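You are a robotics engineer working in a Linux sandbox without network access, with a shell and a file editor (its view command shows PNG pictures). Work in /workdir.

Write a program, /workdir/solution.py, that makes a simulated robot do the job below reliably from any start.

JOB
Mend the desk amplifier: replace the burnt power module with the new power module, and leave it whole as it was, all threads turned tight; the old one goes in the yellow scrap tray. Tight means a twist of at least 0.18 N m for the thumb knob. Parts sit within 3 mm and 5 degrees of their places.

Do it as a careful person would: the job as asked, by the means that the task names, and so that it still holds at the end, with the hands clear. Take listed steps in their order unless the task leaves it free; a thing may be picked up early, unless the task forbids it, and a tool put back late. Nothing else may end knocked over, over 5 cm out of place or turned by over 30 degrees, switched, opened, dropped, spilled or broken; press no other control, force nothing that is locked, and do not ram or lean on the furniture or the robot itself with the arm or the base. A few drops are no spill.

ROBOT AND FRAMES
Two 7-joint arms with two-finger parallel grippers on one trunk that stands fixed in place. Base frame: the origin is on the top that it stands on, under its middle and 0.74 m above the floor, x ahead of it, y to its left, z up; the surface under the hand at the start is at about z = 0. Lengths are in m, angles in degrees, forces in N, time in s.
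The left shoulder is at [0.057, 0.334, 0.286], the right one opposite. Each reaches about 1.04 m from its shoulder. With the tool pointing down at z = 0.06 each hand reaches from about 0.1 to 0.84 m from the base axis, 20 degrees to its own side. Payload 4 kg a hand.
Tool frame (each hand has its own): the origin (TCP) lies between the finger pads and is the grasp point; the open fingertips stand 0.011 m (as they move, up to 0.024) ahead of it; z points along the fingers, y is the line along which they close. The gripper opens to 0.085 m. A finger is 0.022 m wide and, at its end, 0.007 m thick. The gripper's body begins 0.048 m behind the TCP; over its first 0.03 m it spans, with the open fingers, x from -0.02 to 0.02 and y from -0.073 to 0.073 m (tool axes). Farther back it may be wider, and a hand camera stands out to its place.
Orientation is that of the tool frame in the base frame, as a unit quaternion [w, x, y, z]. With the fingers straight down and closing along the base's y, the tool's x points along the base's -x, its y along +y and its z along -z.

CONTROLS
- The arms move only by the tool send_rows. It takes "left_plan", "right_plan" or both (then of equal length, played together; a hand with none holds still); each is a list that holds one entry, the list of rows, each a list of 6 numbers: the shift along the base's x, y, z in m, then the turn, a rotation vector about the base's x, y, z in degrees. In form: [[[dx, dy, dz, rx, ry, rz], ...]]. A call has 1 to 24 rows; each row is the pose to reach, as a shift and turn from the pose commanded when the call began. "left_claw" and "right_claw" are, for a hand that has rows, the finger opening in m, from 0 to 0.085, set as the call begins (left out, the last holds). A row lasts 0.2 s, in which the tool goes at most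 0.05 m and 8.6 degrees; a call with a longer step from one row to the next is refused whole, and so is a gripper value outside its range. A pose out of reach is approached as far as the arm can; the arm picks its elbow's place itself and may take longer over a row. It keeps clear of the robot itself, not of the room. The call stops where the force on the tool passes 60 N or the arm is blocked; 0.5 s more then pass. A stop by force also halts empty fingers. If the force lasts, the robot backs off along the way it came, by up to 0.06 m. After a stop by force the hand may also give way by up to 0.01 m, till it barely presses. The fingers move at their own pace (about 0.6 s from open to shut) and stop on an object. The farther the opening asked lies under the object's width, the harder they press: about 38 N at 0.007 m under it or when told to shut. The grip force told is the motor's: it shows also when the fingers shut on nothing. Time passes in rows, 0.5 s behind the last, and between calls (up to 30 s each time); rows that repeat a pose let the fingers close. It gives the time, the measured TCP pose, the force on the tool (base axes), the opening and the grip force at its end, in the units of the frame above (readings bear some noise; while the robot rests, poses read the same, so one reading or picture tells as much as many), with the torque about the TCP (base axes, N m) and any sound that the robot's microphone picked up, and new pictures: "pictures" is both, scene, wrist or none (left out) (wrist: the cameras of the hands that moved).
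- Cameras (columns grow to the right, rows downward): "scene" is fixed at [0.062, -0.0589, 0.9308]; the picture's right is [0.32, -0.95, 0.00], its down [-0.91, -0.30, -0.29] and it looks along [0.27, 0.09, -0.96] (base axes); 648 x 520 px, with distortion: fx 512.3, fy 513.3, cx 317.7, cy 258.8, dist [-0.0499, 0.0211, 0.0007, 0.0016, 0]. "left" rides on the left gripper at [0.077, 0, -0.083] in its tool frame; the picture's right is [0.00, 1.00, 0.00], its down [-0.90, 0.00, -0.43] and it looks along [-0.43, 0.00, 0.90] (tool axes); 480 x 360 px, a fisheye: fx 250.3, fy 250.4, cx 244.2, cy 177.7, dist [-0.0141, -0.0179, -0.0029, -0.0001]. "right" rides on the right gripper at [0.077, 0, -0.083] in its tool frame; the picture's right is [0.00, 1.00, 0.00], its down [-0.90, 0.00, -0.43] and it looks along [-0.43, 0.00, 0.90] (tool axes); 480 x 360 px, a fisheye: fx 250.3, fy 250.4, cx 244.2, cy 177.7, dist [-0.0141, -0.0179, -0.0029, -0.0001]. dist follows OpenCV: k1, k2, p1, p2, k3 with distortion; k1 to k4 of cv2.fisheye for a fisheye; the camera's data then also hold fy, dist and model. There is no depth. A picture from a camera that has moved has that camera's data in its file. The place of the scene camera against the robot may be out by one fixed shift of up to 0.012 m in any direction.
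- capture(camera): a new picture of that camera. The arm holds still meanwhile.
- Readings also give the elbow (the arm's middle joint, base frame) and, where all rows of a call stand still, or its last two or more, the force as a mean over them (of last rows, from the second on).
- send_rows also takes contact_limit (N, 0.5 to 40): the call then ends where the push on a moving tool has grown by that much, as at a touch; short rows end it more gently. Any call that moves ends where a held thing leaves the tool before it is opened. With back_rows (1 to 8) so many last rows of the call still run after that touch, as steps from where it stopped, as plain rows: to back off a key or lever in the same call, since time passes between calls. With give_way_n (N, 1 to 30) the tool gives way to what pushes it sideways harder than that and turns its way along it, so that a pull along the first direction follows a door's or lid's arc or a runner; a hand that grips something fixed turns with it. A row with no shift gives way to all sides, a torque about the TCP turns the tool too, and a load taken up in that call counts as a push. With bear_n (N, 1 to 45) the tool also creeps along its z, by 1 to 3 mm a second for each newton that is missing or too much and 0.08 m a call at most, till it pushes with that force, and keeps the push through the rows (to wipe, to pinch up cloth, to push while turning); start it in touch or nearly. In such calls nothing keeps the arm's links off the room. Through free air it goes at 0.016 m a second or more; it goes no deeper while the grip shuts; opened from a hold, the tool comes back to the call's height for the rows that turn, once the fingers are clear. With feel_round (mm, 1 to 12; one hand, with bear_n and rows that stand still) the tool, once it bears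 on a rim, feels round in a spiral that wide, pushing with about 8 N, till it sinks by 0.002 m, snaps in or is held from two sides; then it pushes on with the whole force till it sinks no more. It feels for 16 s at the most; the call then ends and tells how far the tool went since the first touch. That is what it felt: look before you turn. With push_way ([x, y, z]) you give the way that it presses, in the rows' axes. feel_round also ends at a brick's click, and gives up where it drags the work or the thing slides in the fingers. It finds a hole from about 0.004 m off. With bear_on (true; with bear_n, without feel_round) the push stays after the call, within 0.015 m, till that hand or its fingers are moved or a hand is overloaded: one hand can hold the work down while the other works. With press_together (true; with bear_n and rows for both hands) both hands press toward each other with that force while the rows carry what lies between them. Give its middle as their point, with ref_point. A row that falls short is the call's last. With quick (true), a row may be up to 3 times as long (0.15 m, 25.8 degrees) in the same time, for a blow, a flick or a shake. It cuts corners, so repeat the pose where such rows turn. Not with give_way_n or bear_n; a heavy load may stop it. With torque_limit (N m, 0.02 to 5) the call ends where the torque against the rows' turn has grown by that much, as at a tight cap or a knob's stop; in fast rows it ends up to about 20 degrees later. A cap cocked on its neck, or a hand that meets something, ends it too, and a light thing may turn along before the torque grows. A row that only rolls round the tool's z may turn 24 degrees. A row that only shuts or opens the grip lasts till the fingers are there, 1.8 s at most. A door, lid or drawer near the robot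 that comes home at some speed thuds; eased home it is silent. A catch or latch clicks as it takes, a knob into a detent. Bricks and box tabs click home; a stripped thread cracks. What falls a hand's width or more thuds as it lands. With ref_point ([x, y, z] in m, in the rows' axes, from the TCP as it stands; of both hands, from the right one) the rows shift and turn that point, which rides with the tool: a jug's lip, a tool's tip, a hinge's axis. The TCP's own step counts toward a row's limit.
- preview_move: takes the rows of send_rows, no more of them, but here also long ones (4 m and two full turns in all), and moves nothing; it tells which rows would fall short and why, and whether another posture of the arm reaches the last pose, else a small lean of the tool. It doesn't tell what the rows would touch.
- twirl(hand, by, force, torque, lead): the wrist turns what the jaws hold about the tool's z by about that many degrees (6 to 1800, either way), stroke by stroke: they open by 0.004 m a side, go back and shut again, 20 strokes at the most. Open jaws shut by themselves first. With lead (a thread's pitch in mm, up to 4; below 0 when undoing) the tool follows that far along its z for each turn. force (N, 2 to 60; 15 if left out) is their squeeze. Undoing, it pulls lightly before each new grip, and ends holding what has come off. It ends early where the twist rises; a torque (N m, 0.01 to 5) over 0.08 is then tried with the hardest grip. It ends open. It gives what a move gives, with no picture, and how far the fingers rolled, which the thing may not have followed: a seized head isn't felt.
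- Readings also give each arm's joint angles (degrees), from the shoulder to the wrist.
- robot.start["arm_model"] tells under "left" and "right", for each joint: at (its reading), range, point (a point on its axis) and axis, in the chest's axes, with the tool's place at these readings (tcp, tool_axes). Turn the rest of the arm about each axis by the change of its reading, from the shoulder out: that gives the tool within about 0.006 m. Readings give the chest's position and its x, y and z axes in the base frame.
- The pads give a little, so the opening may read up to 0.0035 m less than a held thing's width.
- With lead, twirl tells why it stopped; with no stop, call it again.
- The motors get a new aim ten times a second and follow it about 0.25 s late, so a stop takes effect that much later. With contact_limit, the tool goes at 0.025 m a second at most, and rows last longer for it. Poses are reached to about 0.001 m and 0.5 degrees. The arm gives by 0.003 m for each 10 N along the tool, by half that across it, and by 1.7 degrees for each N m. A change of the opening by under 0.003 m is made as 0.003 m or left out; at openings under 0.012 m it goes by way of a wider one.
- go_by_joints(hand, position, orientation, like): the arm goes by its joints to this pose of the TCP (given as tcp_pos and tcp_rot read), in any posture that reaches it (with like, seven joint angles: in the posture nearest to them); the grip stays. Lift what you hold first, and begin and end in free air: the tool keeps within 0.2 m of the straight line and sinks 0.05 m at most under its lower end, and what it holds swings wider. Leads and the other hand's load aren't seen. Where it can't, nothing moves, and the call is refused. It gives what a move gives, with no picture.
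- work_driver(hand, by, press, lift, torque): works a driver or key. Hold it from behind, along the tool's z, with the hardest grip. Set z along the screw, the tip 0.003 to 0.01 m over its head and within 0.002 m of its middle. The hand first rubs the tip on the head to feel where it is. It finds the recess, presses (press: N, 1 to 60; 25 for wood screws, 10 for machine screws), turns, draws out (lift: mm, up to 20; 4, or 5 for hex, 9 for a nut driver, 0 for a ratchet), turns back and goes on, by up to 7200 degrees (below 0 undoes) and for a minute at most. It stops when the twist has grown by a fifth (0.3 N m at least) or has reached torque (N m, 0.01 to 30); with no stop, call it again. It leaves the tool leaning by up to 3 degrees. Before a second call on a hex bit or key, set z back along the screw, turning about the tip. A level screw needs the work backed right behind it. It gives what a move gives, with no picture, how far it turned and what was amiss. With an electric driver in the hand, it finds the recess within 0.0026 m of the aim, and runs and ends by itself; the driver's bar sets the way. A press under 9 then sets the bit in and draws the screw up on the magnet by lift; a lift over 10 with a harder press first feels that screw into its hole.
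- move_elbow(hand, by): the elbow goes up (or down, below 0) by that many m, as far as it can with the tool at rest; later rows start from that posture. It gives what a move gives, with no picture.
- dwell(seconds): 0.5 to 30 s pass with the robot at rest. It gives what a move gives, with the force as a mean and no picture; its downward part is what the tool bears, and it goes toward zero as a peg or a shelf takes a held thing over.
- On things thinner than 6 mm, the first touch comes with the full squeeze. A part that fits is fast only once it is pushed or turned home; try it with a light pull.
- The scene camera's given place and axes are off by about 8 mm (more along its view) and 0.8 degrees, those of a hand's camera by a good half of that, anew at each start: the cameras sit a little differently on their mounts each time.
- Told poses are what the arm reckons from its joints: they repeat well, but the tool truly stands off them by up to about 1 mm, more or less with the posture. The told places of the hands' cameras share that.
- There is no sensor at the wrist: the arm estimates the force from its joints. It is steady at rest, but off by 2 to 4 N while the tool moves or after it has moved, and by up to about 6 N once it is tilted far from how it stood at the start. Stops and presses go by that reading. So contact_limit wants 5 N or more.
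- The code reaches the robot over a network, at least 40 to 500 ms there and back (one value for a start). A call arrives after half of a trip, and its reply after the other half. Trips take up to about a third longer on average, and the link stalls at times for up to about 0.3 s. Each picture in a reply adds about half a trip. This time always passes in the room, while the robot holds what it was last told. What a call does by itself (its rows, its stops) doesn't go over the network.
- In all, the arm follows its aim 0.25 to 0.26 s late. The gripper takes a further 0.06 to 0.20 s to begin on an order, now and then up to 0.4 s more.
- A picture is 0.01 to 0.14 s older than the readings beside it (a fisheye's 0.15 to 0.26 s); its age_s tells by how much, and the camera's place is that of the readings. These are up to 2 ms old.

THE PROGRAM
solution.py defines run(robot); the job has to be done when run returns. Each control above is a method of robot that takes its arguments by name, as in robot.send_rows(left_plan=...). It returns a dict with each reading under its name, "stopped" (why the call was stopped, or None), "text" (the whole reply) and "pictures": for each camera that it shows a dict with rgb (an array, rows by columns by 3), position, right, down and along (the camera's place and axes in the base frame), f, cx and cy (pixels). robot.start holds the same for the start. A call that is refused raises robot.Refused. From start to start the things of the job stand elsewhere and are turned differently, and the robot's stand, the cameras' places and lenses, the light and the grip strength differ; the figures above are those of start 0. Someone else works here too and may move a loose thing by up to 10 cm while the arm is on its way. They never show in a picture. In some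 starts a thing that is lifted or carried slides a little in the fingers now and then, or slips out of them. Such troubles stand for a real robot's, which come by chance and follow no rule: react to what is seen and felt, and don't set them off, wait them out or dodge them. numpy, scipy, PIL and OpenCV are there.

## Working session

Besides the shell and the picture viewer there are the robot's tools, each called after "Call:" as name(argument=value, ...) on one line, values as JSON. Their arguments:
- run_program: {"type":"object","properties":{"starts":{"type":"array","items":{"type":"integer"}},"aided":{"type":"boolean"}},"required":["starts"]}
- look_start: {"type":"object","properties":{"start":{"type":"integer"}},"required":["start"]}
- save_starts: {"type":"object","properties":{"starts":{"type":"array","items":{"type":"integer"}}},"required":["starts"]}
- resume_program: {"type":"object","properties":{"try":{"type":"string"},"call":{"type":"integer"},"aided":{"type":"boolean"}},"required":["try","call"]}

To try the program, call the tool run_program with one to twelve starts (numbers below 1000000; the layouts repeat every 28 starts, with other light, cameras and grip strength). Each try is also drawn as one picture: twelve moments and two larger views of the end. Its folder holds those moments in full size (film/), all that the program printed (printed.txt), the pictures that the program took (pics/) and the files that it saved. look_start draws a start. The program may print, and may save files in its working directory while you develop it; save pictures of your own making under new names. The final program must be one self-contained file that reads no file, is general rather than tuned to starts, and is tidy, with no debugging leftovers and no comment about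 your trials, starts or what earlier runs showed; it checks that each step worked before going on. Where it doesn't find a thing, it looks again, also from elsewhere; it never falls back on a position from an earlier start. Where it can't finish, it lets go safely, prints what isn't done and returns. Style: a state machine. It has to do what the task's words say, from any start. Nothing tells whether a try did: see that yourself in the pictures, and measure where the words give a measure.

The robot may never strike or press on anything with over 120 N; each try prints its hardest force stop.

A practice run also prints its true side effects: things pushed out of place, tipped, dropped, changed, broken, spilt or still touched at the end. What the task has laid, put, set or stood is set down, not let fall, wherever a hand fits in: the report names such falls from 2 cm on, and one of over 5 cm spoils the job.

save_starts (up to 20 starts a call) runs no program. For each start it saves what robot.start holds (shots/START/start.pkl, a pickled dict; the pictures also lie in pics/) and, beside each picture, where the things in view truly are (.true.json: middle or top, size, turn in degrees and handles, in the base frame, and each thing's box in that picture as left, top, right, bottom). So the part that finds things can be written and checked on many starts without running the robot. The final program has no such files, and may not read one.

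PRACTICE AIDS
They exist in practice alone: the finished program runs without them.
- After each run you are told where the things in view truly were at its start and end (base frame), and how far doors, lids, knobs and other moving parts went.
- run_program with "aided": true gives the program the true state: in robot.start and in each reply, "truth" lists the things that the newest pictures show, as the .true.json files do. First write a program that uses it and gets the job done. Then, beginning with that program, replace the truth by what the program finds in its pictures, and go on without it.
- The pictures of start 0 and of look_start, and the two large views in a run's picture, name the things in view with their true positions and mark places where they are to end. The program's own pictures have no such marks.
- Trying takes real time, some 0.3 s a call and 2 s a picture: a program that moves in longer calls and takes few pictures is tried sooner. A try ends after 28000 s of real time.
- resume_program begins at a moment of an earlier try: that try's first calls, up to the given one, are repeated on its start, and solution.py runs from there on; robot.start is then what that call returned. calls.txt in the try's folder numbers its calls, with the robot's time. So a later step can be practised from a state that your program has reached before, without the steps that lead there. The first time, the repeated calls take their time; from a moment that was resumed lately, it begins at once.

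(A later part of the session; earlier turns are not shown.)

```bash
cd /workdir && cat dev/src/24_find.py dev/src/30_body.py
```

```text
# ---------------------------------------------------------------- finding

class Grid:
    """Square cells over a part of the table."""

    def __init__(self, middle, half, cell):
        self.cell = cell
        x, y = (centre + np.arange(-reach, reach, cell) for centre, reach in zip(middle, half))
        self.points = np.stack(np.meshgrid(x, y, [0.0], indexing="ij"), axis=-1)[:, :, 0]

    def project(self, view, height):
        """The view's log colours at the cells, lifted to that height, and which cells it shows."""
        points = self.points.reshape(-1, 3) + [0, 0, height]
        colours = view.colours(view.pixels(points).reshape(*self.points.shape[:2], 2))
        return log_colour(colours), view.shows(points).reshape(self.points.shape[:2])

    def covered_by(self, pose, size, margin=0.0):
        return np.all(np.abs(placed(inverse(pose), self.points)[..., :2]) < np.array(size[:2]) / 2 + margin, axis=2)

    def read(self, values, points):
        index = np.rint((points[..., :2] - self.points[0, 0, :2]) / self.cell).astype(int)
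        index = np.clip(index, 0, np.array(values.shape) - 1)
        return values[index[..., 0], index[..., 1]]


WORK_AREA = Grid((0.17, 0.0), (0.15, 0.3), 0.01)
GROUND = Grid((0.2, 0.0), (0.36, 0.48), 0.003)


def log_colour(colours):
    return np.log(np.maximum(colours, 0) + 8)


def table_colour(view):
    """The log colour of the bare table: the brighter part of what the view shows of the work area."""
    logs, seen = WORK_AREA.project(view, 0.0)
    logs = logs[seen] if seen.sum() > 60 else log_colour(view.rgb[:180:6, ::6]).reshape(-1, 3)
    brightness = logs.mean(axis=1)
    low, high = np.percentile(brightness, [45, 85])
    return np.median(logs[(brightness >= low) & (brightness <= high)], axis=0)


def template(thing, yaw, cell):
    """Weights that reward the thing's colour on its foot and any other in a band around it."""
    half = np.array(thing.size[:2]) / 2 if thing.period == 0 else np.abs(thing.outline[:, :2]).max(axis=0)
    band = 0.008 + 0.15 * half.min()
    count = int(np.hypot(*(half + band)) / cell)
    steps = np.arange(-count, count + 1) * cell
    points = placed(upright(yaw=-yaw), np.stack(np.meshgrid(steps, steps, [0.0], indexing="ij"), axis=-1)[:, :, 0])
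    if thing.period == 0:
        beyond = np.linalg.norm(points, axis=2) - half[0]
    else:
        beyond = (np.abs(points[..., :2]) - half).max(axis=2)
    inside, around = beyond < 0, (beyond > 0.001) & (beyond < band)
    return np.float32(0.5 * inside / inside.sum() - 0.5 * around / around.sum())


def likely_poses(thing, views, grid, height, barred, count=4):
    """The places where the colours best fit the thing's shape, each with a score of at most 1."""
    total, seen_by = 0.0, 0
    for view in views:
        logs, seen = grid.project(view, height + thing.level)
        total = total + seen * (2 * np.clip((logs - table_colour(view)) @ thing.tint, 0, 1) - 1)
        seen_by = seen_by + seen
    likeness = np.float32(total / np.maximum(seen_by, 1))
    yaws = np.arange(0, 180, 6) if thing.period else [0]
    scores = np.array([cv2.filter2D(likeness, -1, template(thing, yaw, grid.cell), borderType=cv2.BORDER_CONSTANT)
                       for yaw in yaws])
    best = np.where(barred, -1, scores.max(axis=0))
    for _ in range(count):
        cell = np.unravel_index(best.argmax(), best.shape)
        if best[cell] < 0.12:
            return
        yield upright(*grid.points[cell][:2], height, yaws[scores[:, cell[0], cell[1]].argmax()]), best[cell]
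        best[np.linalg.norm(grid.points - grid.points[cell], axis=2) < 0.7 * thing.size[0]] = -1


def badge_score(thing, view, pose):
    if thing.badge is None:
        return 0.0
    tint, points = thing.badge[0], placed(pose, thing.badge[1])
    logs = log_colour(view.colours(view.pixels(points)[None])[0]) - table_colour(view)
    return float(np.mean(np.clip(logs @ tint, 0, 1) * view.shows(points)))


def fit_near(thing, view, guess, turns=(0,), either_way=True):
    """The best fit near the guess: tried with these turns, and end for end if the thing's ends differ."""
    if thing.period == 360 and either_way:
        turns = [turn + half for half in (0, 180) for turn in turns]
    spread = ON_GROUND if view.hand.calibrated else ROUGHLY_ON_GROUND
    fits = [fit_pose(view, thing, guess @ upright(yaw=turn), spread) for turn in turns]
    pose, support = max(fits, key=lambda fit: fit[1] + 0.3 * badge_score(thing, view, fit[0])
                        - 2e-4 * turned_apart(fit[0], guess))
    return levelled(pose, guess[2, 3]), support


def find(thing, views, grid, height, barred=False):
    """The pose at which these views show the thing standing at that height, and the share of edges for it."""
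    best, best_merit = (None, 0.0), 0.0
    turns = (0, -20, 20, 90) if thing.period and thing.size[0] < 0.06 else (0,)
    for guess, score in likely_poses(thing, views, grid, height, barred):
        shares = [view.shows(placed(guess, thing.outline[:, :3])).mean() for view in views]
        for index in np.argsort(shares)[::-1][:4]:
            if shares[index] > 0.45:
                pose, support = fit_near(thing, views[index], guess, turns)
                merit = score + support * math.sqrt(shares[index])
                if apart(pose, guess) < 0.025 and support > 0.55 and merit > best_merit:
                    best, best_merit = (pose, support), merit
    return best


IN_FINGERS = (0.002, 0.002, 0.003, 0.5, 0.5, 0.5)


def fit_load(view, thing):
    """The pose of a held thing, which may have slid down the fingers, and the share of edges for it."""
    closing = np.abs(thing.offset[1, :3])
    spread = np.array(IN_FINGERS)
    spread[:3] *= 1 - 0.85 * closing
    spread[3:] *= 1 + 3 * closing
    fits = [fit_pose(view, thing, raised(thing.pose, -slide), spread, (3, 2, 1.5), held=True)
            for slide in (0, -0.002, 0.002, 0.004, 0.006, 0.008)]
    return max(fits, key=lambda fit: fit[1] - 10 * np.linalg.norm(fit[0][:3, 3] - thing.pose[:3, 3]))


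def open_ground(views, things):
    """For each cell of GROUND, its distance to the nearest spot not seen to be bare table or one of the things."""
    known = np.any([GROUND.covered_by(thing.pose, thing.size, 0.03) for thing in things], axis=0)
    bare = known.copy()
    disc = cv2.getStructuringElement(cv2.MORPH_ELLIPSE, (7, 7))
    for view in views:
        logs, seen = GROUND.project(view, 0.0)
        logs = cv2.GaussianBlur(logs - table_colour(view), (0, 0), 0.7).astype(np.float32)
        brightness = logs.mean(axis=2)
        plain = np.abs(logs - brightness[..., None]).max(axis=2) < 0.06
        plain &= cv2.morphologyEx(brightness, cv2.MORPH_GRADIENT, np.ones((3, 3))) < 0.11
        plain &= brightness > -0.8
        labels = cv2.connectedComponents(cv2.erode(np.uint8(plain & seen | known), disc), connectivity=4)[1]
        bare |= cv2.dilate(np.uint8(np.isin(labels, labels[known & (labels > 0)])), disc) > 0
    inside, outside = (cv2.distanceTransform(np.uint8(mask), cv2.DIST_L2, 5) for mask in (bare, ~bare))
    return (inside - outside) * GROUND.cell


# ---------------------------------------------------------------- moving

class Link:
    """The robot and its latest reply."""

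    def __init__(self, robot):
        self.robot, self.reply = robot, robot.start
        self.sounds = ""

    def call(self, control, **arguments):
        try:
            self.reply = getattr(self.robot, control)(**arguments)
        except self.robot.Refused as refusal:
            raise Refusal(f"{control} was refused: {refusal}") from None
        self.sounds += str(self.reply.get("heard") or "")
        return self.reply


@dataclass
class Stance:
    """How well an arm can work somewhere, and the posture to begin from."""
    merit: float = -np.inf
    gap: float = -np.inf
    posture: np.ndarray = None

    @property
    def usable(self):
        return self.gap > 0.006


class Hand:
    """One arm with its gripper and camera."""

    MARGIN = np.array([0.02, 0.02, 0.02, 0.015, 0.015])
    SWIVELS = np.arange(-60.0, 61.0, 10.0)

    def __init__(self, link, room, name):
        self.link, self.room, self.name = link, room, name
        self.arm = Arm(link.reply, name)
        self.other = None
        self.mount = np.eye(4)
        self.calibrated = False
        self.held_width = 0.0

    def reading(self, what):
        return self.link.reply[f"{self.name}_{what}"]

    @property
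    def pose(self):
        w, x, y, z = self.reading("tcp_rot")
        return frame(self.reading("tcp_pos"), Rotation.from_quat([x, y, z, w]).as_matrix())

    @property
    def posture(self):
        return np.array(self.reading("joint angles"))

    @property
    def parked_posture(self):
        return np.append(self.arm.parked()[:6], self.posture[6])

    @property
    def opening(self):
        return self.reading("gripper_width")

    @property
    def load(self):
        return next((thing for thing in self.room.things if thing.carrier is self), None)

    # Planning

    def gaps(self, postures, other_posture, touching=(), opening=None, load=None):
        """Clearances of this arm in these postures, with what it holds or would hold."""
        if load is None and self.load is not None:
            load = self.load.balls(self.load.offset)
        centres, radii = self.arm.balls(postures, self.opening if opening is None else opening, load)
        others, sizes = self.other.arm.balls(other_posture, self.other.opening)
        return self.room.clearances(centres, radii, (others[0], sizes), touching)

    def _best_of(self, courses, **circumstances):
        """The best of several courses of postures, given as an array: stage, course, joint."""
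        courses = np.array(courses)
        steady = np.all(np.abs(np.diff(courses, axis=0, prepend=courses[:1])) < 100, axis=(0, 2))
        courses = courses[:, steady & (self.arm.slack(courses).min(axis=0) > 0)]
        if not courses.size:
            return Stance()
        gaps = np.array([self.gaps(stage, self.other.parked_posture, **circumstances) for stage in courses]).min(axis=0)
        least = gaps[:, :4].min(axis=1)
        slack = np.minimum(4 * self.arm.slack(courses), 165 - np.abs(courses[..., ::2]).max(axis=2)).min(axis=0)
        merit = np.minimum(gaps, 0.04).sum(axis=1) + 3 * np.minimum(least - 0.012, 0)
        merit += 2e-3 * np.minimum(slack - 20, 0) - 1e-4 * np.abs(courses[..., 2]).mean(axis=0)
        best = merit.argmax()
        return Stance(merit[best], least[best], courses[0, best])

    def effort(self, stance):
        """What it takes from a stance's merit that this arm must get there and the other one out of the way."""
        moves = stance.posture - self.posture, self.other.parked_posture - self.other.posture
        return 1e-4 * np.abs(moves).max(axis=1).sum()

    def stance(self, goals, **circumstances):
        """How best to hold the elbow while the tool goes through these poses."""
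        return self._best_of([self.arm.solve(goal, self.SWIVELS) for goal in goals], **circumstances)

    def twirl_stance(self, spot, rise, way, **circumstances):
        """How to begin above a spot so that the elbow stays clear through the half-turn strokes of a twirl."""
        stages = []
        for pose in (raised(spot, rise), spot):
            stages.append(self.arm.solve(pose, self.SWIVELS))
            stages[-1][:, 6] = -75 * way * self.arm.signs[6]
        stages = [stage[~np.isnan(stages).any(axis=(0, 2))] for stage in stages]
        if not stages[0].size:
            return Stance()
        for _ in range(9):
            goals = self.arm.chain(stages[-1])[2] @ upright(yaw=20 * way)
            stages.append(self.arm.nearer(self.arm.nearer(stages[-1], goals)[0], goals)[0])
        return self._best_of(stages, **circumstances)

    def _detours(self, a, b, count=150):
        """Postures to go by: the tool pointing down between the two ends and, with empty fingers, any."""
        chance = np.random.default_rng(0)
        share = chance.uniform(0, 1, (count, 1))
        between = a + share * (b - a)
        ends = self.arm.chain([a, b])[2][:, :3, 3]
        spots = ends[0] + share * (ends[1] - ends[0]) + chance.normal(0, 0.06, (count, 3))
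        spots[:, 2] = ends[:, 2].min() + chance.uniform(0, 0.25 if self.load is None else 0.1, count)
        vias = self.arm.solve(np.array([pointing_down(*spot) for spot in spots]), chance.normal(0, 25, count))
        vias[:, 6] = between[:, 6]
        if self.load is None:
            vias = np.vstack([vias, between + chance.normal(0, 25, (count, 7))])
        vias = vias[self.arm.slack(vias) > 2]
        return vias[np.argsort(np.linalg.norm(vias - a, axis=1) + np.linalg.norm(vias - b, axis=1))]

    def plan(self, goal):
        """Postures that lead to the goal posture, nowhere much tighter than at the two ends."""
        def gaps(postures):
            return self.gaps(postures, self.other.posture)

        def free(a, b):
            return bool(np.all(gaps(np.linspace(a, b, 2 + int(np.abs(b - a).max() / 3))) >= needed))

        here = self.posture
        for leeway in (0.003, 0.008):
            needed = np.minimum(self.MARGIN, gaps(np.array([here, goal])).min(axis=0)) - leeway
            if free(here, goal):
                return [goal]
            vias = self._detours(here, goal)
            firsts, lasts = [], []
            for via in vias[np.all(gaps(vias) >= needed, axis=1)][:80]:
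                first, last = free(here, via), free(via, goal)
                if first and last:
                    return [via, goal]
                firsts += [via] * first
                lasts += [via] * last
            for first in firsts[:8]:
                for last in lasts[:8]:
                    if free(first, last):
                        return [first, last, goal]
        raise Trouble(f"the {self.name} arm has no free way")

    # Acting

    def travel(self, goal):
        """Go to a posture by the joints, once the other arm is out of the way."""
        self.other.park()
        self._follow(self.plan(goal))

    def park(self):
        if np.abs(self.posture - self.parked_posture).max() > 8:
            self._follow(self.plan(self.parked_posture))

    def _follow(self, postures):
        for posture in postures:
            self._leg(self.posture, posture)

    def _leg(self, a, b, halvings=0):
        """One straight move of the joints, split where the tool would stray far from its own straight line."""
        tools = self.arm.chain(np.linspace(a, b, 11))[2]
        path = tools[:, :3, 3]
        stray = np.linalg.norm(path - np.linspace(path[0], path[-1], 11), axis=1).max()
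        sag = min(path[0, 2], path[-1, 2]) - path[:, 2].min()
        if (stray < 0.13 and sag < 0.03) or halvings == 3:
            x, y, z, w = Rotation.from_matrix(tools[-1, :3, :3]).as_quat()
            try:
                reply = self.link.call("go_by_joints", hand=self.name, position=path[-1].tolist(),
                                       orientation=[w, x, y, z], like=b.tolist())
            except Refusal:
                if halvings == 3:
                    raise
            else:
                self.check_load()
                if reply["stopped"]:
                    raise Trouble(f"the {self.name} arm stopped on its way: {reply['stopped']}")
                return
        self._leg(a, (a + b) / 2, halvings + 1)
        self._leg((a + b) / 2, b, halvings + 1)

    def rows(self, rows, **options):
        reply = self.link.call("send_rows", **{f"{self.name}_plan": [np.asarray(rows, float).tolist()]}, **options)
        self.check_load()
        return reply

    def glide(self, goal, step=0.015, **options):
        """Move the tool in a straight line, by about that step for each row."""
        here = self.pose
        turn = Rotation.from_matrix(goal[:3, :3] @ here[:3, :3].T).as_rotvec(degrees=True)
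        shift = goal[:3, 3] - here[:3, 3]
        count = int(np.clip(math.ceil(max(np.linalg.norm(shift) / step, np.linalg.norm(turn) / 5)), 1, 24))
        return self.rows(np.linspace(0, [*shift, *turn], count + 1)[1:], **options)

    def reach(self, goal, tolerance=0.002):
        """Glide through free air, correcting until the tool is there."""
        for _ in range(3):
            reply = self.glide(goal)
            miss = np.linalg.norm(self.pose[:3, 3] - goal[:3, 3])
            if reply["stopped"] or miss > 0.01:
                raise Trouble(f"the {self.name} hand fell short: {reply['stopped'] or 'out of reach'}")
            if miss < tolerance and turned_apart(self.pose, goal) < 400 * tolerance:
                return

    def lower(self, goal, force, step=0.001):
        """Go down toward the goal until the push has grown by that force; True if it did."""
        return bool(self.glide(goal, step, contact_limit=force)["stopped"])

    def rise(self, height, step=0.01):
        """Go straight up to that height of the TCP."""
        if self.pose[2, 3] < height - 0.002:
            self.glide(raised(self.pose, height - self.pose[2, 3]), step)

    def set_fingers(self, opening):
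        if abs(opening - self.opening) > 0.003:
            self.rows(np.zeros((1, 6)), **{f"{self.name}_claw": opening})

    def hold(self, thing, pose):
        """Note that the fingers hold this thing, which now has that pose."""
        thing.put(inverse(self.pose) @ pose, self)
        self.held_width = self.opening

    def let_go(self, offset, carrier=None):
        """Open the fingers on the load, which stays with that offset on that carrier."""
        self.load.put(offset, carrier)
        self.set_fingers(self.held_width + 0.018)

    def check_load(self):
        thing = self.load
        if thing is not None and self.opening < self.held_width - 0.005:
            thing.put(levelled(thing.pose, 0.0))
            thing.lost = True
            raise Trouble(f"the {thing.name} slipped out of the fingers")

    def look(self):
        return View(self.link.robot.capture(camera=self.name)["pictures"][self.name], self)
```

```bash
cd /workdir && cat dev/src/40_bench.py dev/src/50_job.py
```

```text
# ---------------------------------------------------------------- skills

LAST_LOOK = 0.03        # height above the goal from which the hand looks once more


class Bench:
    """The two hands, what is known about the things, and the skills to find and handle them."""

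    LOOKOUTS = ((0.19, 0.0, 0.34), (0.22, -0.15, 0.28), (0.22, 0.15, 0.28))

    def __init__(self, robot):
        self.link = Link(robot)
        self.case, self.lid, self.knob, self.tray = make_case(), make_lid(), make_knob(), make_tray()
        self.old, self.new = make_module("burnt module"), make_module("new module")
        self.lid.put(LID_SEAT, self.case)
        self.knob.put(KNOB_SEAT, self.case)
        self.old.put(MODULE_SEAT, self.case)
        self.room = Room([self.case, self.tray, self.lid, self.new, self.old, self.knob])
        self.hands = [Hand(self.link, self.room, name) for name in HANDS]
        self.hands[0].other, self.hands[1].other = self.hands[::-1]
        self.overviews = []
        self.last_hold, self.failed_holds = None, []

    def face_of(self, thing):
        """What shows where a thing is: for the amplifier and its parts, the lid or else the open case."""
        if thing.base is self.case:
            return self.lid if self.lid.carrier is self.case else self.case
        return thing.base

    # Looking

    def look_round(self, hand, spot, yaw=0.0, count=4):
        """Views from one spot, between which only the last joint turns, by quarter turns."""
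        stance = hand.stance([pointing_down(*spot, yaw)])
        if not stance.usable:
            raise Trouble(f"the {hand.name} arm cannot reach its lookout")
        rolls = sorted(wrapped(stance.posture[6] + np.arange(0, 360, 90)), key=abs)[:count]
        views = []
        for roll in sorted(np.clip(rolls, -168, 168), reverse=bool(hand.posture[6] > 0)):
            hand.travel(np.append(stance.posture[:6], roll))
            views.append(hand.look())
        return views

    def recognise(self, thing, views, near=False):
        """The pose of a thing in these views, where no other thing stands, and the share of edges for it."""
        grid = Grid(thing.pose[:2, 3], (0.2, 0.2), 0.002) if near else GROUND
        barred = np.zeros(grid.points.shape[:2], bool)
        for other in self.room.standing(but=[thing]):
            barred |= grid.covered_by(other.pose, other.size, 0.005)
        if self.room.open_ground is not None:
            barred |= GROUND.read(self.room.open_ground, grid.points) < -0.03
        return find(thing, views, grid, thing.pose[2, 3], barred)

    def notice(self, thing, views, near=False):
        """Take over the thing's pose if the views show it; True if they do."""
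        face = self.face_of(thing)
        pose = self.recognise(face, views, near)[0]
        if pose is not None:
            face.seen_at(pose)
        return pose is not None

    def search(self, thing):
        """Look over the whole table, from one lookout after the other."""
        for spot in self.LOOKOUTS:
            hand = max(self.hands, key=lambda hand: hand.stance([pointing_down(*spot)]).merit)
            if self.notice(thing, self.look_round(hand, spot)):
                return
        raise Trouble(f"the {thing.name} is nowhere to be seen")

    def calibrate(self, hand, high_views):
        """Find how the hand's camera sits, on the closed amplifier seen from high up and from close by."""
        high_pose = self.lid.pose
        low_views = self.look_round(hand, (*high_pose[:2, 3], 0.14), count=3)
        if not self.notice(self.case, low_views, near=True):
            raise Trouble("the amplifier was not seen from close by")
        mount, support = fit_mount([high_views, low_views], self.lid, [high_pose, self.lid.pose])
        if support < 0.65:
            raise Trouble(f"the views of the {hand.name} camera do not agree")
        hand.mount, hand.calibrated = mount, True
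        self.notice(self.case, low_views, near=True)

    def map_ground(self):
        self.room.open_ground = open_ground(self.overviews, self.room.standing())

    def track(self, hand, thing):
        """Look, and bring the thing's pose and the place of the hand's load up to date."""
        view = hand.look()
        if hand.load is not None:
            self.check_hold(hand, view)
        face = self.face_of(thing)
        whole = hand.pose[2, 3] > 0.12 and view.shows(placed(face.pose, face.edges[:, :3])).mean() > 0.95
        pose, support = fit_near(face, view, face.pose, either_way=whole)
        if support < 0.75:
            pose, support = max((pose, support), self.recognise(face, [view], near=True), key=lambda fit: fit[1])
        if support < 0.55:
            thing.base.lost = True
            raise Trouble(f"the {thing.base.name} is no longer where it was")
        face.seen_at(pose, whole)
        return view

    def look_at(self, thing):
        """Look straight down on a thing, with whichever hand gets there best."""
        choices = []
        for hand in self.hands:
            for yaw in range(0, 360, 90):
                stance = hand.stance([thing.pose @ pointing_down(z=0.16 - thing.pose[2, 3], yaw=yaw)])
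                if stance.usable:
                    choices.append((stance.merit - hand.effort(stance), hand, stance))
        if not choices:
            raise Trouble(f"no hand can get above the {thing.name}")
        _, hand, stance = max(choices, key=lambda choice: choice[0])
        hand.travel(stance.posture)
        return self.track(hand, thing)

    @staticmethod
    def check_hold(hand, view):
        pose, support = fit_load(view, hand.load)
        if support > 0.5:
            hand.hold(hand.load, pose)

    def home_in(self, hand, thing, goal, vantages):
        """Go to each vantage (back, up) from the goal, and look at the thing there until it is seen at rest."""
        for back, up in vantages:
            for _ in range(4):
                aim = goal()
                hand.reach(raised(aim @ upright(x=-back), up))
                self.track(hand, thing)
                if apart(goal(), aim) > 0.02 or turned_apart(goal(), aim) > 20:
                    raise Moved(f"the {thing.base.name} stands elsewhere now")
                if apart(goal(), aim) < 0.002 and turned_apart(goal(), aim) < 2:
                    break
            else:
                raise Moved(f"the {thing.base.name} does not keep still")

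    # Choosing

    def free_spots(self, thing, reserved=None):
        """Poses for a thing on the bare table, with their merits: well clear of all else, and not far off."""
        free = self.room.open_ground > 0
        for other in self.room.standing(but=[thing] if thing.carrier is None else []):
            free &= ~GROUND.covered_by(other.pose, other.size)
        for hand in self.hands:
            free &= np.linalg.norm(GROUND.points[..., :2] - hand.arm.shoulder[:2], axis=2) > 0.08
        if reserved is not None:
            free &= ~GROUND.covered_by(*reserved, 0.01)
        clearance = cv2.distanceTransform(np.uint8(free), cv2.DIST_L2, 5) * GROUND.cell
        middles = GROUND.points[::4, ::4].reshape(-1, 3)
        yaws = np.arange(0, 180, 30)
        gaps = np.array([GROUND.read(clearance, middles[:, None] + placed(upright(yaw=yaw), thing.footprint())).min(1)
                         for yaw in yaws])
        merits = 2 * np.minimum(gaps, 0.04) - 0.25 * np.linalg.norm(middles - self.case.pose[:3, 3], axis=1)
        merits[gaps < 0.008] = -np.inf
        spots = []
        while len(spots) < 24 and np.isfinite(merits.max()):
            turn, cell = np.unravel_index(merits.argmax(), merits.shape)
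            spots += [(merits[turn, cell], upright(*middles[cell], yaws[turn] + half)) for half in (0, 180)]
            merits[:, np.linalg.norm(middles - middles[cell], axis=1) < 0.035] = -np.inf
        return spots

    def tray_spots(self):
        return [(0.0, self.tray.pose @ upright(z=TRAY_FLOOR, yaw=yaw)) for yaw in range(0, 360, 45)]

    @staticmethod
    def best_spot(hand, thing, offset, spots, touching=()):
        """Of these (merit, pose) pairs, the one to which the hand can best bring a thing held with that offset."""
        best = (-np.inf, None, Stance())
        for merit, pose in spots:
            goal = pose @ inverse(offset)
            way = [raised(goal @ upright(x=-back), thing.lift(pose)) for back in (thing.stand_off, 0.0)] + [goal]
            stance = hand.stance(way, touching=touching, opening=0.06, load=thing.balls(offset))
            if stance.usable:
                merit += stance.merit - hand.effort(stance) / 2
                best = max(best, (merit, pose, stance), key=lambda choice: choice[0])
        return best

    def best_grip(self, thing, grips, spots, touching):
        """The hand, grip and stance that serve best to take a thing and bring it to one of the spots; or None."""
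        choices = []
        for hand in self.hands:
            for grip in grips:
                goal = thing.pose @ grip.pose
                stance = hand.stance([raised(goal, thing.lift()), goal], touching=[thing], opening=grip.opening)
                if stance.usable:
                    merit = stance.merit - hand.effort(stance) - 0.03 * self.failed_holds.count((hand, grip))
                    choices.append((merit, hand, grip, stance))
        choices.sort(key=lambda choice: -choice[0])
        rated = [(merit + self.best_spot(hand, thing, inverse(grip.pose), spots, touching)[0], hand, grip, stance)
                 for merit, hand, grip, stance in choices[:10]]
        best = max(rated, key=lambda choice: choice[0], default=[-np.inf])
        return best[1:] if np.isfinite(best[0]) else None

    # Handling

    def fetch(self, thing, spots, touching=()):
        """Get the thing into a hand that can bring it to one of the spots; out of a cramped place, in two moves."""
        if isinstance(thing.carrier, Hand):
            return thing.carrier
        choice = self.best_grip(thing, thing.grips, spots, [thing, *touching])
        if choice is not None:
            return self.pick(thing, *choice)
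        choice = self.best_grip(thing, [*thing.grips, *thing.spare_grips], self.free_spots(thing), [thing])
        if choice is None:
            raise Trouble(f"no hand can get at the {thing.name}")
        self.put_aside(self.pick(thing, *choice))
        raise Moved(f"the {thing.name} was shifted to where it can be gripped")

    def pick(self, thing, hand, grip, stance):
        def goal():
            return thing.pose @ grip.pose

        self.last_hold = hand, grip
        hand.set_fingers(grip.opening)
        hand.travel(stance.posture)
        self.home_in(hand, thing, goal, [(0, thing.lift()), (0, LAST_LOOK)])
        self.come_down(hand, goal(), thing)
        hand.set_fingers(grip.width - 0.012)
        if abs(hand.opening - grip.width) > 0.003:
            hand.set_fingers(grip.opening)
            raise Trouble(f"the fingers did not close on the {thing.name} as they should")
        shift = placed(inverse(hand.pose), goal()[:3, 3])
        hand.hold(thing, hand.pose @ upright(x=shift[0], z=shift[2]) @ inverse(grip.pose))
        hand.rise(hand.pose[2, 3] + 0.02, 0.002)
        hand.rise(hand.pose[2, 3] + thing.lift())
        self.check_hold(hand, hand.look())
        return hand

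    @staticmethod
    def come_down(hand, goal, thing):
        """Bring the open fingers from the last look down round the thing."""
        hand.reach(raised(goal, LAST_LOOK - 0.005), 0.0005)
        if hand.lower(goal, 10, 0.003) and hand.pose[2, 3] > goal[2, 3] + 0.002:
            raise Trouble(f"the fingers met something above the {thing.name}")

    def set_down(self, hand, pose, carrier=None):
        """Lower the load from above this pose until it rests there, let go and draw back."""
        thing = hand.load
        goal = pose @ inverse(thing.offset)
        hand.reach(raised(goal, hand.pose[2, 3] - goal[2, 3]))
        if hand.lower(raised(goal, 0.012), 10, 0.005) and thing.pose[2, 3] > pose[2, 3] + 0.015:
            raise Trouble(f"something lies where the {thing.name} was to go")
        if not hand.lower(raised(goal, -0.006), 7):
            raise Trouble(f"the {thing.name} did not come to rest")
        rest = levelled(thing.pose, pose[2, 3])
        hand.let_go(rest if carrier is None else inverse(carrier.pose) @ rest, carrier)
        hand.rise(goal[2, 3] + thing.lift(pose))

    def put_aside(self, hand):
        """Set the load down on the bare table, leaving room for the lid if that is yet to come off."""
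        thing, reserved = hand.load, None
        if self.lid.carrier is self.case and self.old.carrier is self.case:
            reserved = next(((pose, self.lid.size) for _, pose in self.free_spots(self.lid)), None)
        _, pose, stance = self.best_spot(hand, thing, thing.offset, self.free_spots(thing, reserved))
        if pose is None:
            raise Trouble(f"there is no free spot for the {thing.name}")
        hand.travel(stance.posture)
        self.set_down(hand, pose)
        self.track(hand, thing)

    def bring_over(self, hand, seat, vantages):
        """Carry the load over its seat on the amplifier and line it up by sight; gives the tool's goal."""
        thing = hand.load

        def goal():
            return self.case.pose @ seat @ inverse(thing.offset)

        way = [raised(goal() @ upright(x=-back), up) for back, up in vantages]
        stance = hand.stance([*way, goal()], touching=[self.case])
        if not stance.usable:
            raise Trouble(f"the {hand.name} hand cannot bring the {thing.name} to its place")
        hand.travel(stance.posture)
        self.home_in(hand, self.case, goal, vantages)
        hand.reach(raised(goal(), vantages[-1][1]), 0.0003)
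        return goal()

    def settle_in(self, hand, goal, leeway, misses):
        """Lower the load until it is within leeway of the goal's height, trying again a little aside if it catches."""
        for miss in [(0, 0, 0), *misses]:
            aim = goal @ upright(miss[0], miss[1], 0, miss[2])
            if any(miss):
                hand.rise(hand.pose[2, 3] + 0.005, 0.003)
                hand.reach(raised(aim, hand.pose[2, 3] - goal[2, 3]), 0.0003)
            if not hand.lower(raised(aim, -0.006), 8, 0.0012):
                break
            if hand.pose[2, 3] < goal[2, 3] + leeway:
                return
        raise Trouble(f"the {hand.load.name} did not go into its place")


def ring(radius, count):
    return [(radius * math.cos(angle), radius * math.sin(angle), 0) for angle in np.arange(count) * math.tau / count]


# ---------------------------------------------------------------- the job

class State(Enum):
    SURVEY = "find the amplifier, the new module and the scrap tray"
    KNOB_OFF = "unscrew the thumb knob"
    LID_OFF = "take the lid off"
    OLD_OUT = "put the burnt module into the scrap tray"
    NEW_IN = "plug the new module in"
    LID_ON = "put the lid back on"
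    KNOB_ON = "start the thumb knob on its thread"
    TIGHTEN = "turn the thumb knob tight"
    CLEAR = "draw the hands clear"
    DONE = "done"


class Job(Bench):
    """Each state is a method that does one step, checks it and names the next state."""

    TRIES = 8
    TIGHT = 0.30            # N m as the wrist estimates it; safely above the 0.18 N m that are asked for

    def __init__(self, robot):
        super().__init__(robot)
        self.tries = dict.fromkeys(State, 0)
        self.closed_pose = None     # the closed case looks alike end for end; this is the way round first assumed

    def run(self, state=State.SURVEY):
        trouble = None
        while state is not State.DONE:
            self.tries[state] += 1
            if self.tries[state] > self.TRIES:
                return self.give_up(state)
            try:
                if trouble is not None:
                    self.recover(trouble)
                state, trouble = getattr(self, state.name.lower())(), None
            except Trouble as error:
                trouble = error
                print(f"While trying to {state.value}: {trouble}.")
        print("The amplifier is mended.")

    def recover(self, trouble):
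        """Draw back, empty the hands unless a thing has merely moved, and find again what is lost."""
        self.draw_back()
        if not isinstance(trouble, Moved):
            self.failed_holds.append(self.last_hold)
            for hand in self.hands:
                if hand.load is not None:
                    self.put_aside(hand)
        for thing in self.room.things:
            if thing.lost and self.overviews:
                self.search(thing)

    def draw_back(self):
        for hand in self.hands:
            hand.rise(0.13 if hand.load is None else hand.pose[2, 3] + hand.load.lift())

    def give_up(self, state):
        states = list(State)
        print("Not done: " + "; ".join(left.value for left in states[states.index(state):-2]) + ".")
        for hand in self.hands:
            try:
                self.draw_back()
                if hand.load is not None:
                    self.put_aside(hand)
                hand.park()
            except Trouble as trouble:
                print(f"While letting go: {trouble}.")

    # The states

    def survey(self):
        for hand in self.hands:
            hand.park()
        lookout = self.LOOKOUTS[(self.tries[State.SURVEY] - 1) % len(self.LOOKOUTS)]
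        for number, hand in enumerate(self.hands):
            if not hand.calibrated:
                views = self.look_round(hand, lookout, yaw=45 * number)
                if not self.notice(self.case, views):
                    raise Trouble("the amplifier was not seen")
                self.overviews += views
                for thing in (self.tray, self.new):
                    self.notice(thing, self.overviews)
                self.map_ground()
                self.calibrate(hand, views)
        for thing in (self.tray, self.new):
            if not self.notice(thing, self.overviews):
                self.search(thing)
        self.map_ground()
        return State.KNOB_OFF

    def knob_off(self):
        knob, grip = self.knob, self.knob.grips[0]
        if knob.carrier is self.case:
            hand = self.straddle_knob(KNOB_SEAT, -1)
            self.twirl(hand, "come off", by=-1800, force=25, lead=-1.0)
            hand.set_fingers(grip.width - 0.012)
            if abs(hand.opening - grip.width) > 0.003:
                raise Trouble("the thumb knob is not in the fingers")
            hand.hold(knob, hand.pose @ inverse(grip.pose))
            hand.rise(hand.pose[2, 3] + knob.lift(), 0.002)
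        if isinstance(knob.carrier, Hand):
            self.put_aside(knob.carrier)
        return State.LID_OFF

    def lid_off(self):
        if self.lid.carrier is self.case:
            self.closed_pose = self.case.pose
        if self.lid.carrier is not None:
            self.put_aside(self.fetch(self.lid, self.free_spots(self.lid)))
        self.look_at(self.case)
        return State.OLD_OUT

    def old_out(self):
        hand = self.fetch(self.old, self.tray_spots(), [self.tray])
        _, pose, stance = self.best_spot(hand, self.old, self.old.offset, self.tray_spots(), [self.tray])
        if pose is None:
            raise Trouble(f"the {hand.name} hand cannot reach the tray")
        spot = inverse(self.tray.pose) @ pose
        hand.travel(stance.posture)
        self.home_in(hand, self.tray, lambda: self.tray.pose @ spot @ inverse(self.old.offset),
                     [(0, self.old.lift(pose)), (0, 0.06)])
        self.set_down(hand, self.tray.pose @ spot, self.tray)
        self.track(hand, self.tray)
        return State.NEW_IN

    def new_in(self):
        hand = self.fetch(self.new, [(0.0, self.case.pose @ MODULE_SEAT)], [self.case])
        goal = self.bring_over(hand, MODULE_SEAT, [(0, self.new.lift(MODULE_SEAT)), (0, 0.05)])
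        hand.reach(raised(goal, 0.02), 0.0003)
        self.link.sounds = ""
        self.settle_in(hand, goal, 0.0055, ring(0.0012, 6) + ring(0.0024, 10))
        for force in (18, 28):
            if "snap" not in self.link.sounds:
                hand.lower(raised(hand.pose, -0.012), force, 0.0005)
        if "snap" not in self.link.sounds:
            raise Trouble("the new module did not snap home")
        hand.let_go(MODULE_SEAT, self.case)
        hand.rise(0.13)
        self.track(hand, self.case)
        return State.LID_ON

    def lid_on(self):
        seat = LID_SEAT @ upright(yaw=180 * (turned_apart(self.case.pose, self.closed_pose) > 90))
        hand = self.fetch(self.lid, [(0.0, self.case.pose @ seat)], [self.case])
        goal = self.bring_over(hand, seat, [(self.lid.stand_off, self.lid.lift(seat))])
        hand.reach(raised(goal, 0.038), 0.0003)
        self.settle_in(hand, goal, 0.003, [(0, 0, 0.8), (0, 0, -0.8), *ring(0.0012, 6)])
        hand.let_go(seat, self.case)
        hand.rise(0.13)
        self.track(hand, self.case)
        return State.KNOB_ON

    def knob_on(self):
        knob = self.knob
        seats = [(0.0, self.case.pose @ THREAD_START @ upright(yaw=yaw)) for yaw in (0, 90, 180, 270)]
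        hand = self.fetch(knob, seats, [self.case])
        stance = self.twirl_stance(hand, THREAD_START, 1)
        if not stance.usable:
            raise Trouble(f"the {hand.name} arm has no room to turn the thumb knob")
        hand.travel(stance.posture)
        yaw = yaw_of(hand.pose)

        def goal():
            return pointing_down(*(self.case.pose @ THREAD_START)[:3, 3], yaw) @ upright(*-knob.offset[:3, 3])

        self.home_in(hand, self.case, goal, [(0, knob.lift(THREAD_START))])
        hand.reach(raised(goal(), 0.014), 0.0003)
        self.settle_in(hand, goal(), 0.003, ring(0.0015, 6) + ring(0.003, 10))
        knob.put(KNOB_SEAT, self.case)
        self.link.call("twirl", hand=hand.name, by=360, force=20, lead=1.0, torque=0.08)
        hand.set_fingers(knob.grips[0].opening)
        hand.rise(0.125)
        return State.TIGHTEN

    def tighten(self):
        hand = self.straddle_knob(raised(THREAD_START, -0.001), 1)
        self.twirl(hand, "torque asked", by=1800, force=20, lead=1.0, torque=self.TIGHT)
        hand.set_fingers(self.knob.grips[0].opening)
        hand.rise(0.13)
        self.track(hand, self.case)
        return State.CLEAR

    def clear(self):
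        for hand in self.hands:
            hand.park()
        return State.DONE

    # Turning the knob

    def twirl_stance(self, hand, seat, way):
        spot = self.case.pose @ seat @ self.knob.grips[0].pose
        return hand.twirl_stance(spot, LAST_LOOK, way, touching=[self.case], opening=0.05)

    def straddle_knob(self, seat, way):
        """Bring open fingers round the knob, which sits at that height on its stud; gives the hand."""
        grip = self.knob.grips[0]
        stances = {hand: self.twirl_stance(hand, seat, way) for hand in self.hands}
        able = [hand for hand in self.hands if stances[hand].usable]
        if not able:
            raise Trouble("no arm has room to turn the thumb knob")
        hand = max(able, key=lambda hand: stances[hand].merit - hand.effort(stances[hand]))
        hand.set_fingers(grip.opening)
        hand.travel(stances[hand].posture)
        yaw = yaw_of(hand.pose)

        def goal():
            return upright(*(self.case.pose @ seat)[:3, 3], yaw) @ grip.pose

        self.home_in(hand, self.case, goal, [(0, LAST_LOOK)])
        self.come_down(hand, goal(), self.knob)
        return hand

    def twirl(self, hand, end, **options):
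        """Twirl until it stops for the reason given; gives how far the fingers rolled."""
        rolled = 0.0
        while abs(rolled) < 4500:
            reply = self.link.call("twirl", hand=hand.name, **options)
            rolled += reply["fingers rolled"]
            if end in (reply["stopped"] or ""):
                return rolled
            if reply["stopped"] or not reply["fingers rolled"]:
                raise Trouble(f"the turning stopped: {reply['stopped']}")
        raise Trouble("the thumb knob turns without end")


def run(robot):
    Job(robot).run()
```

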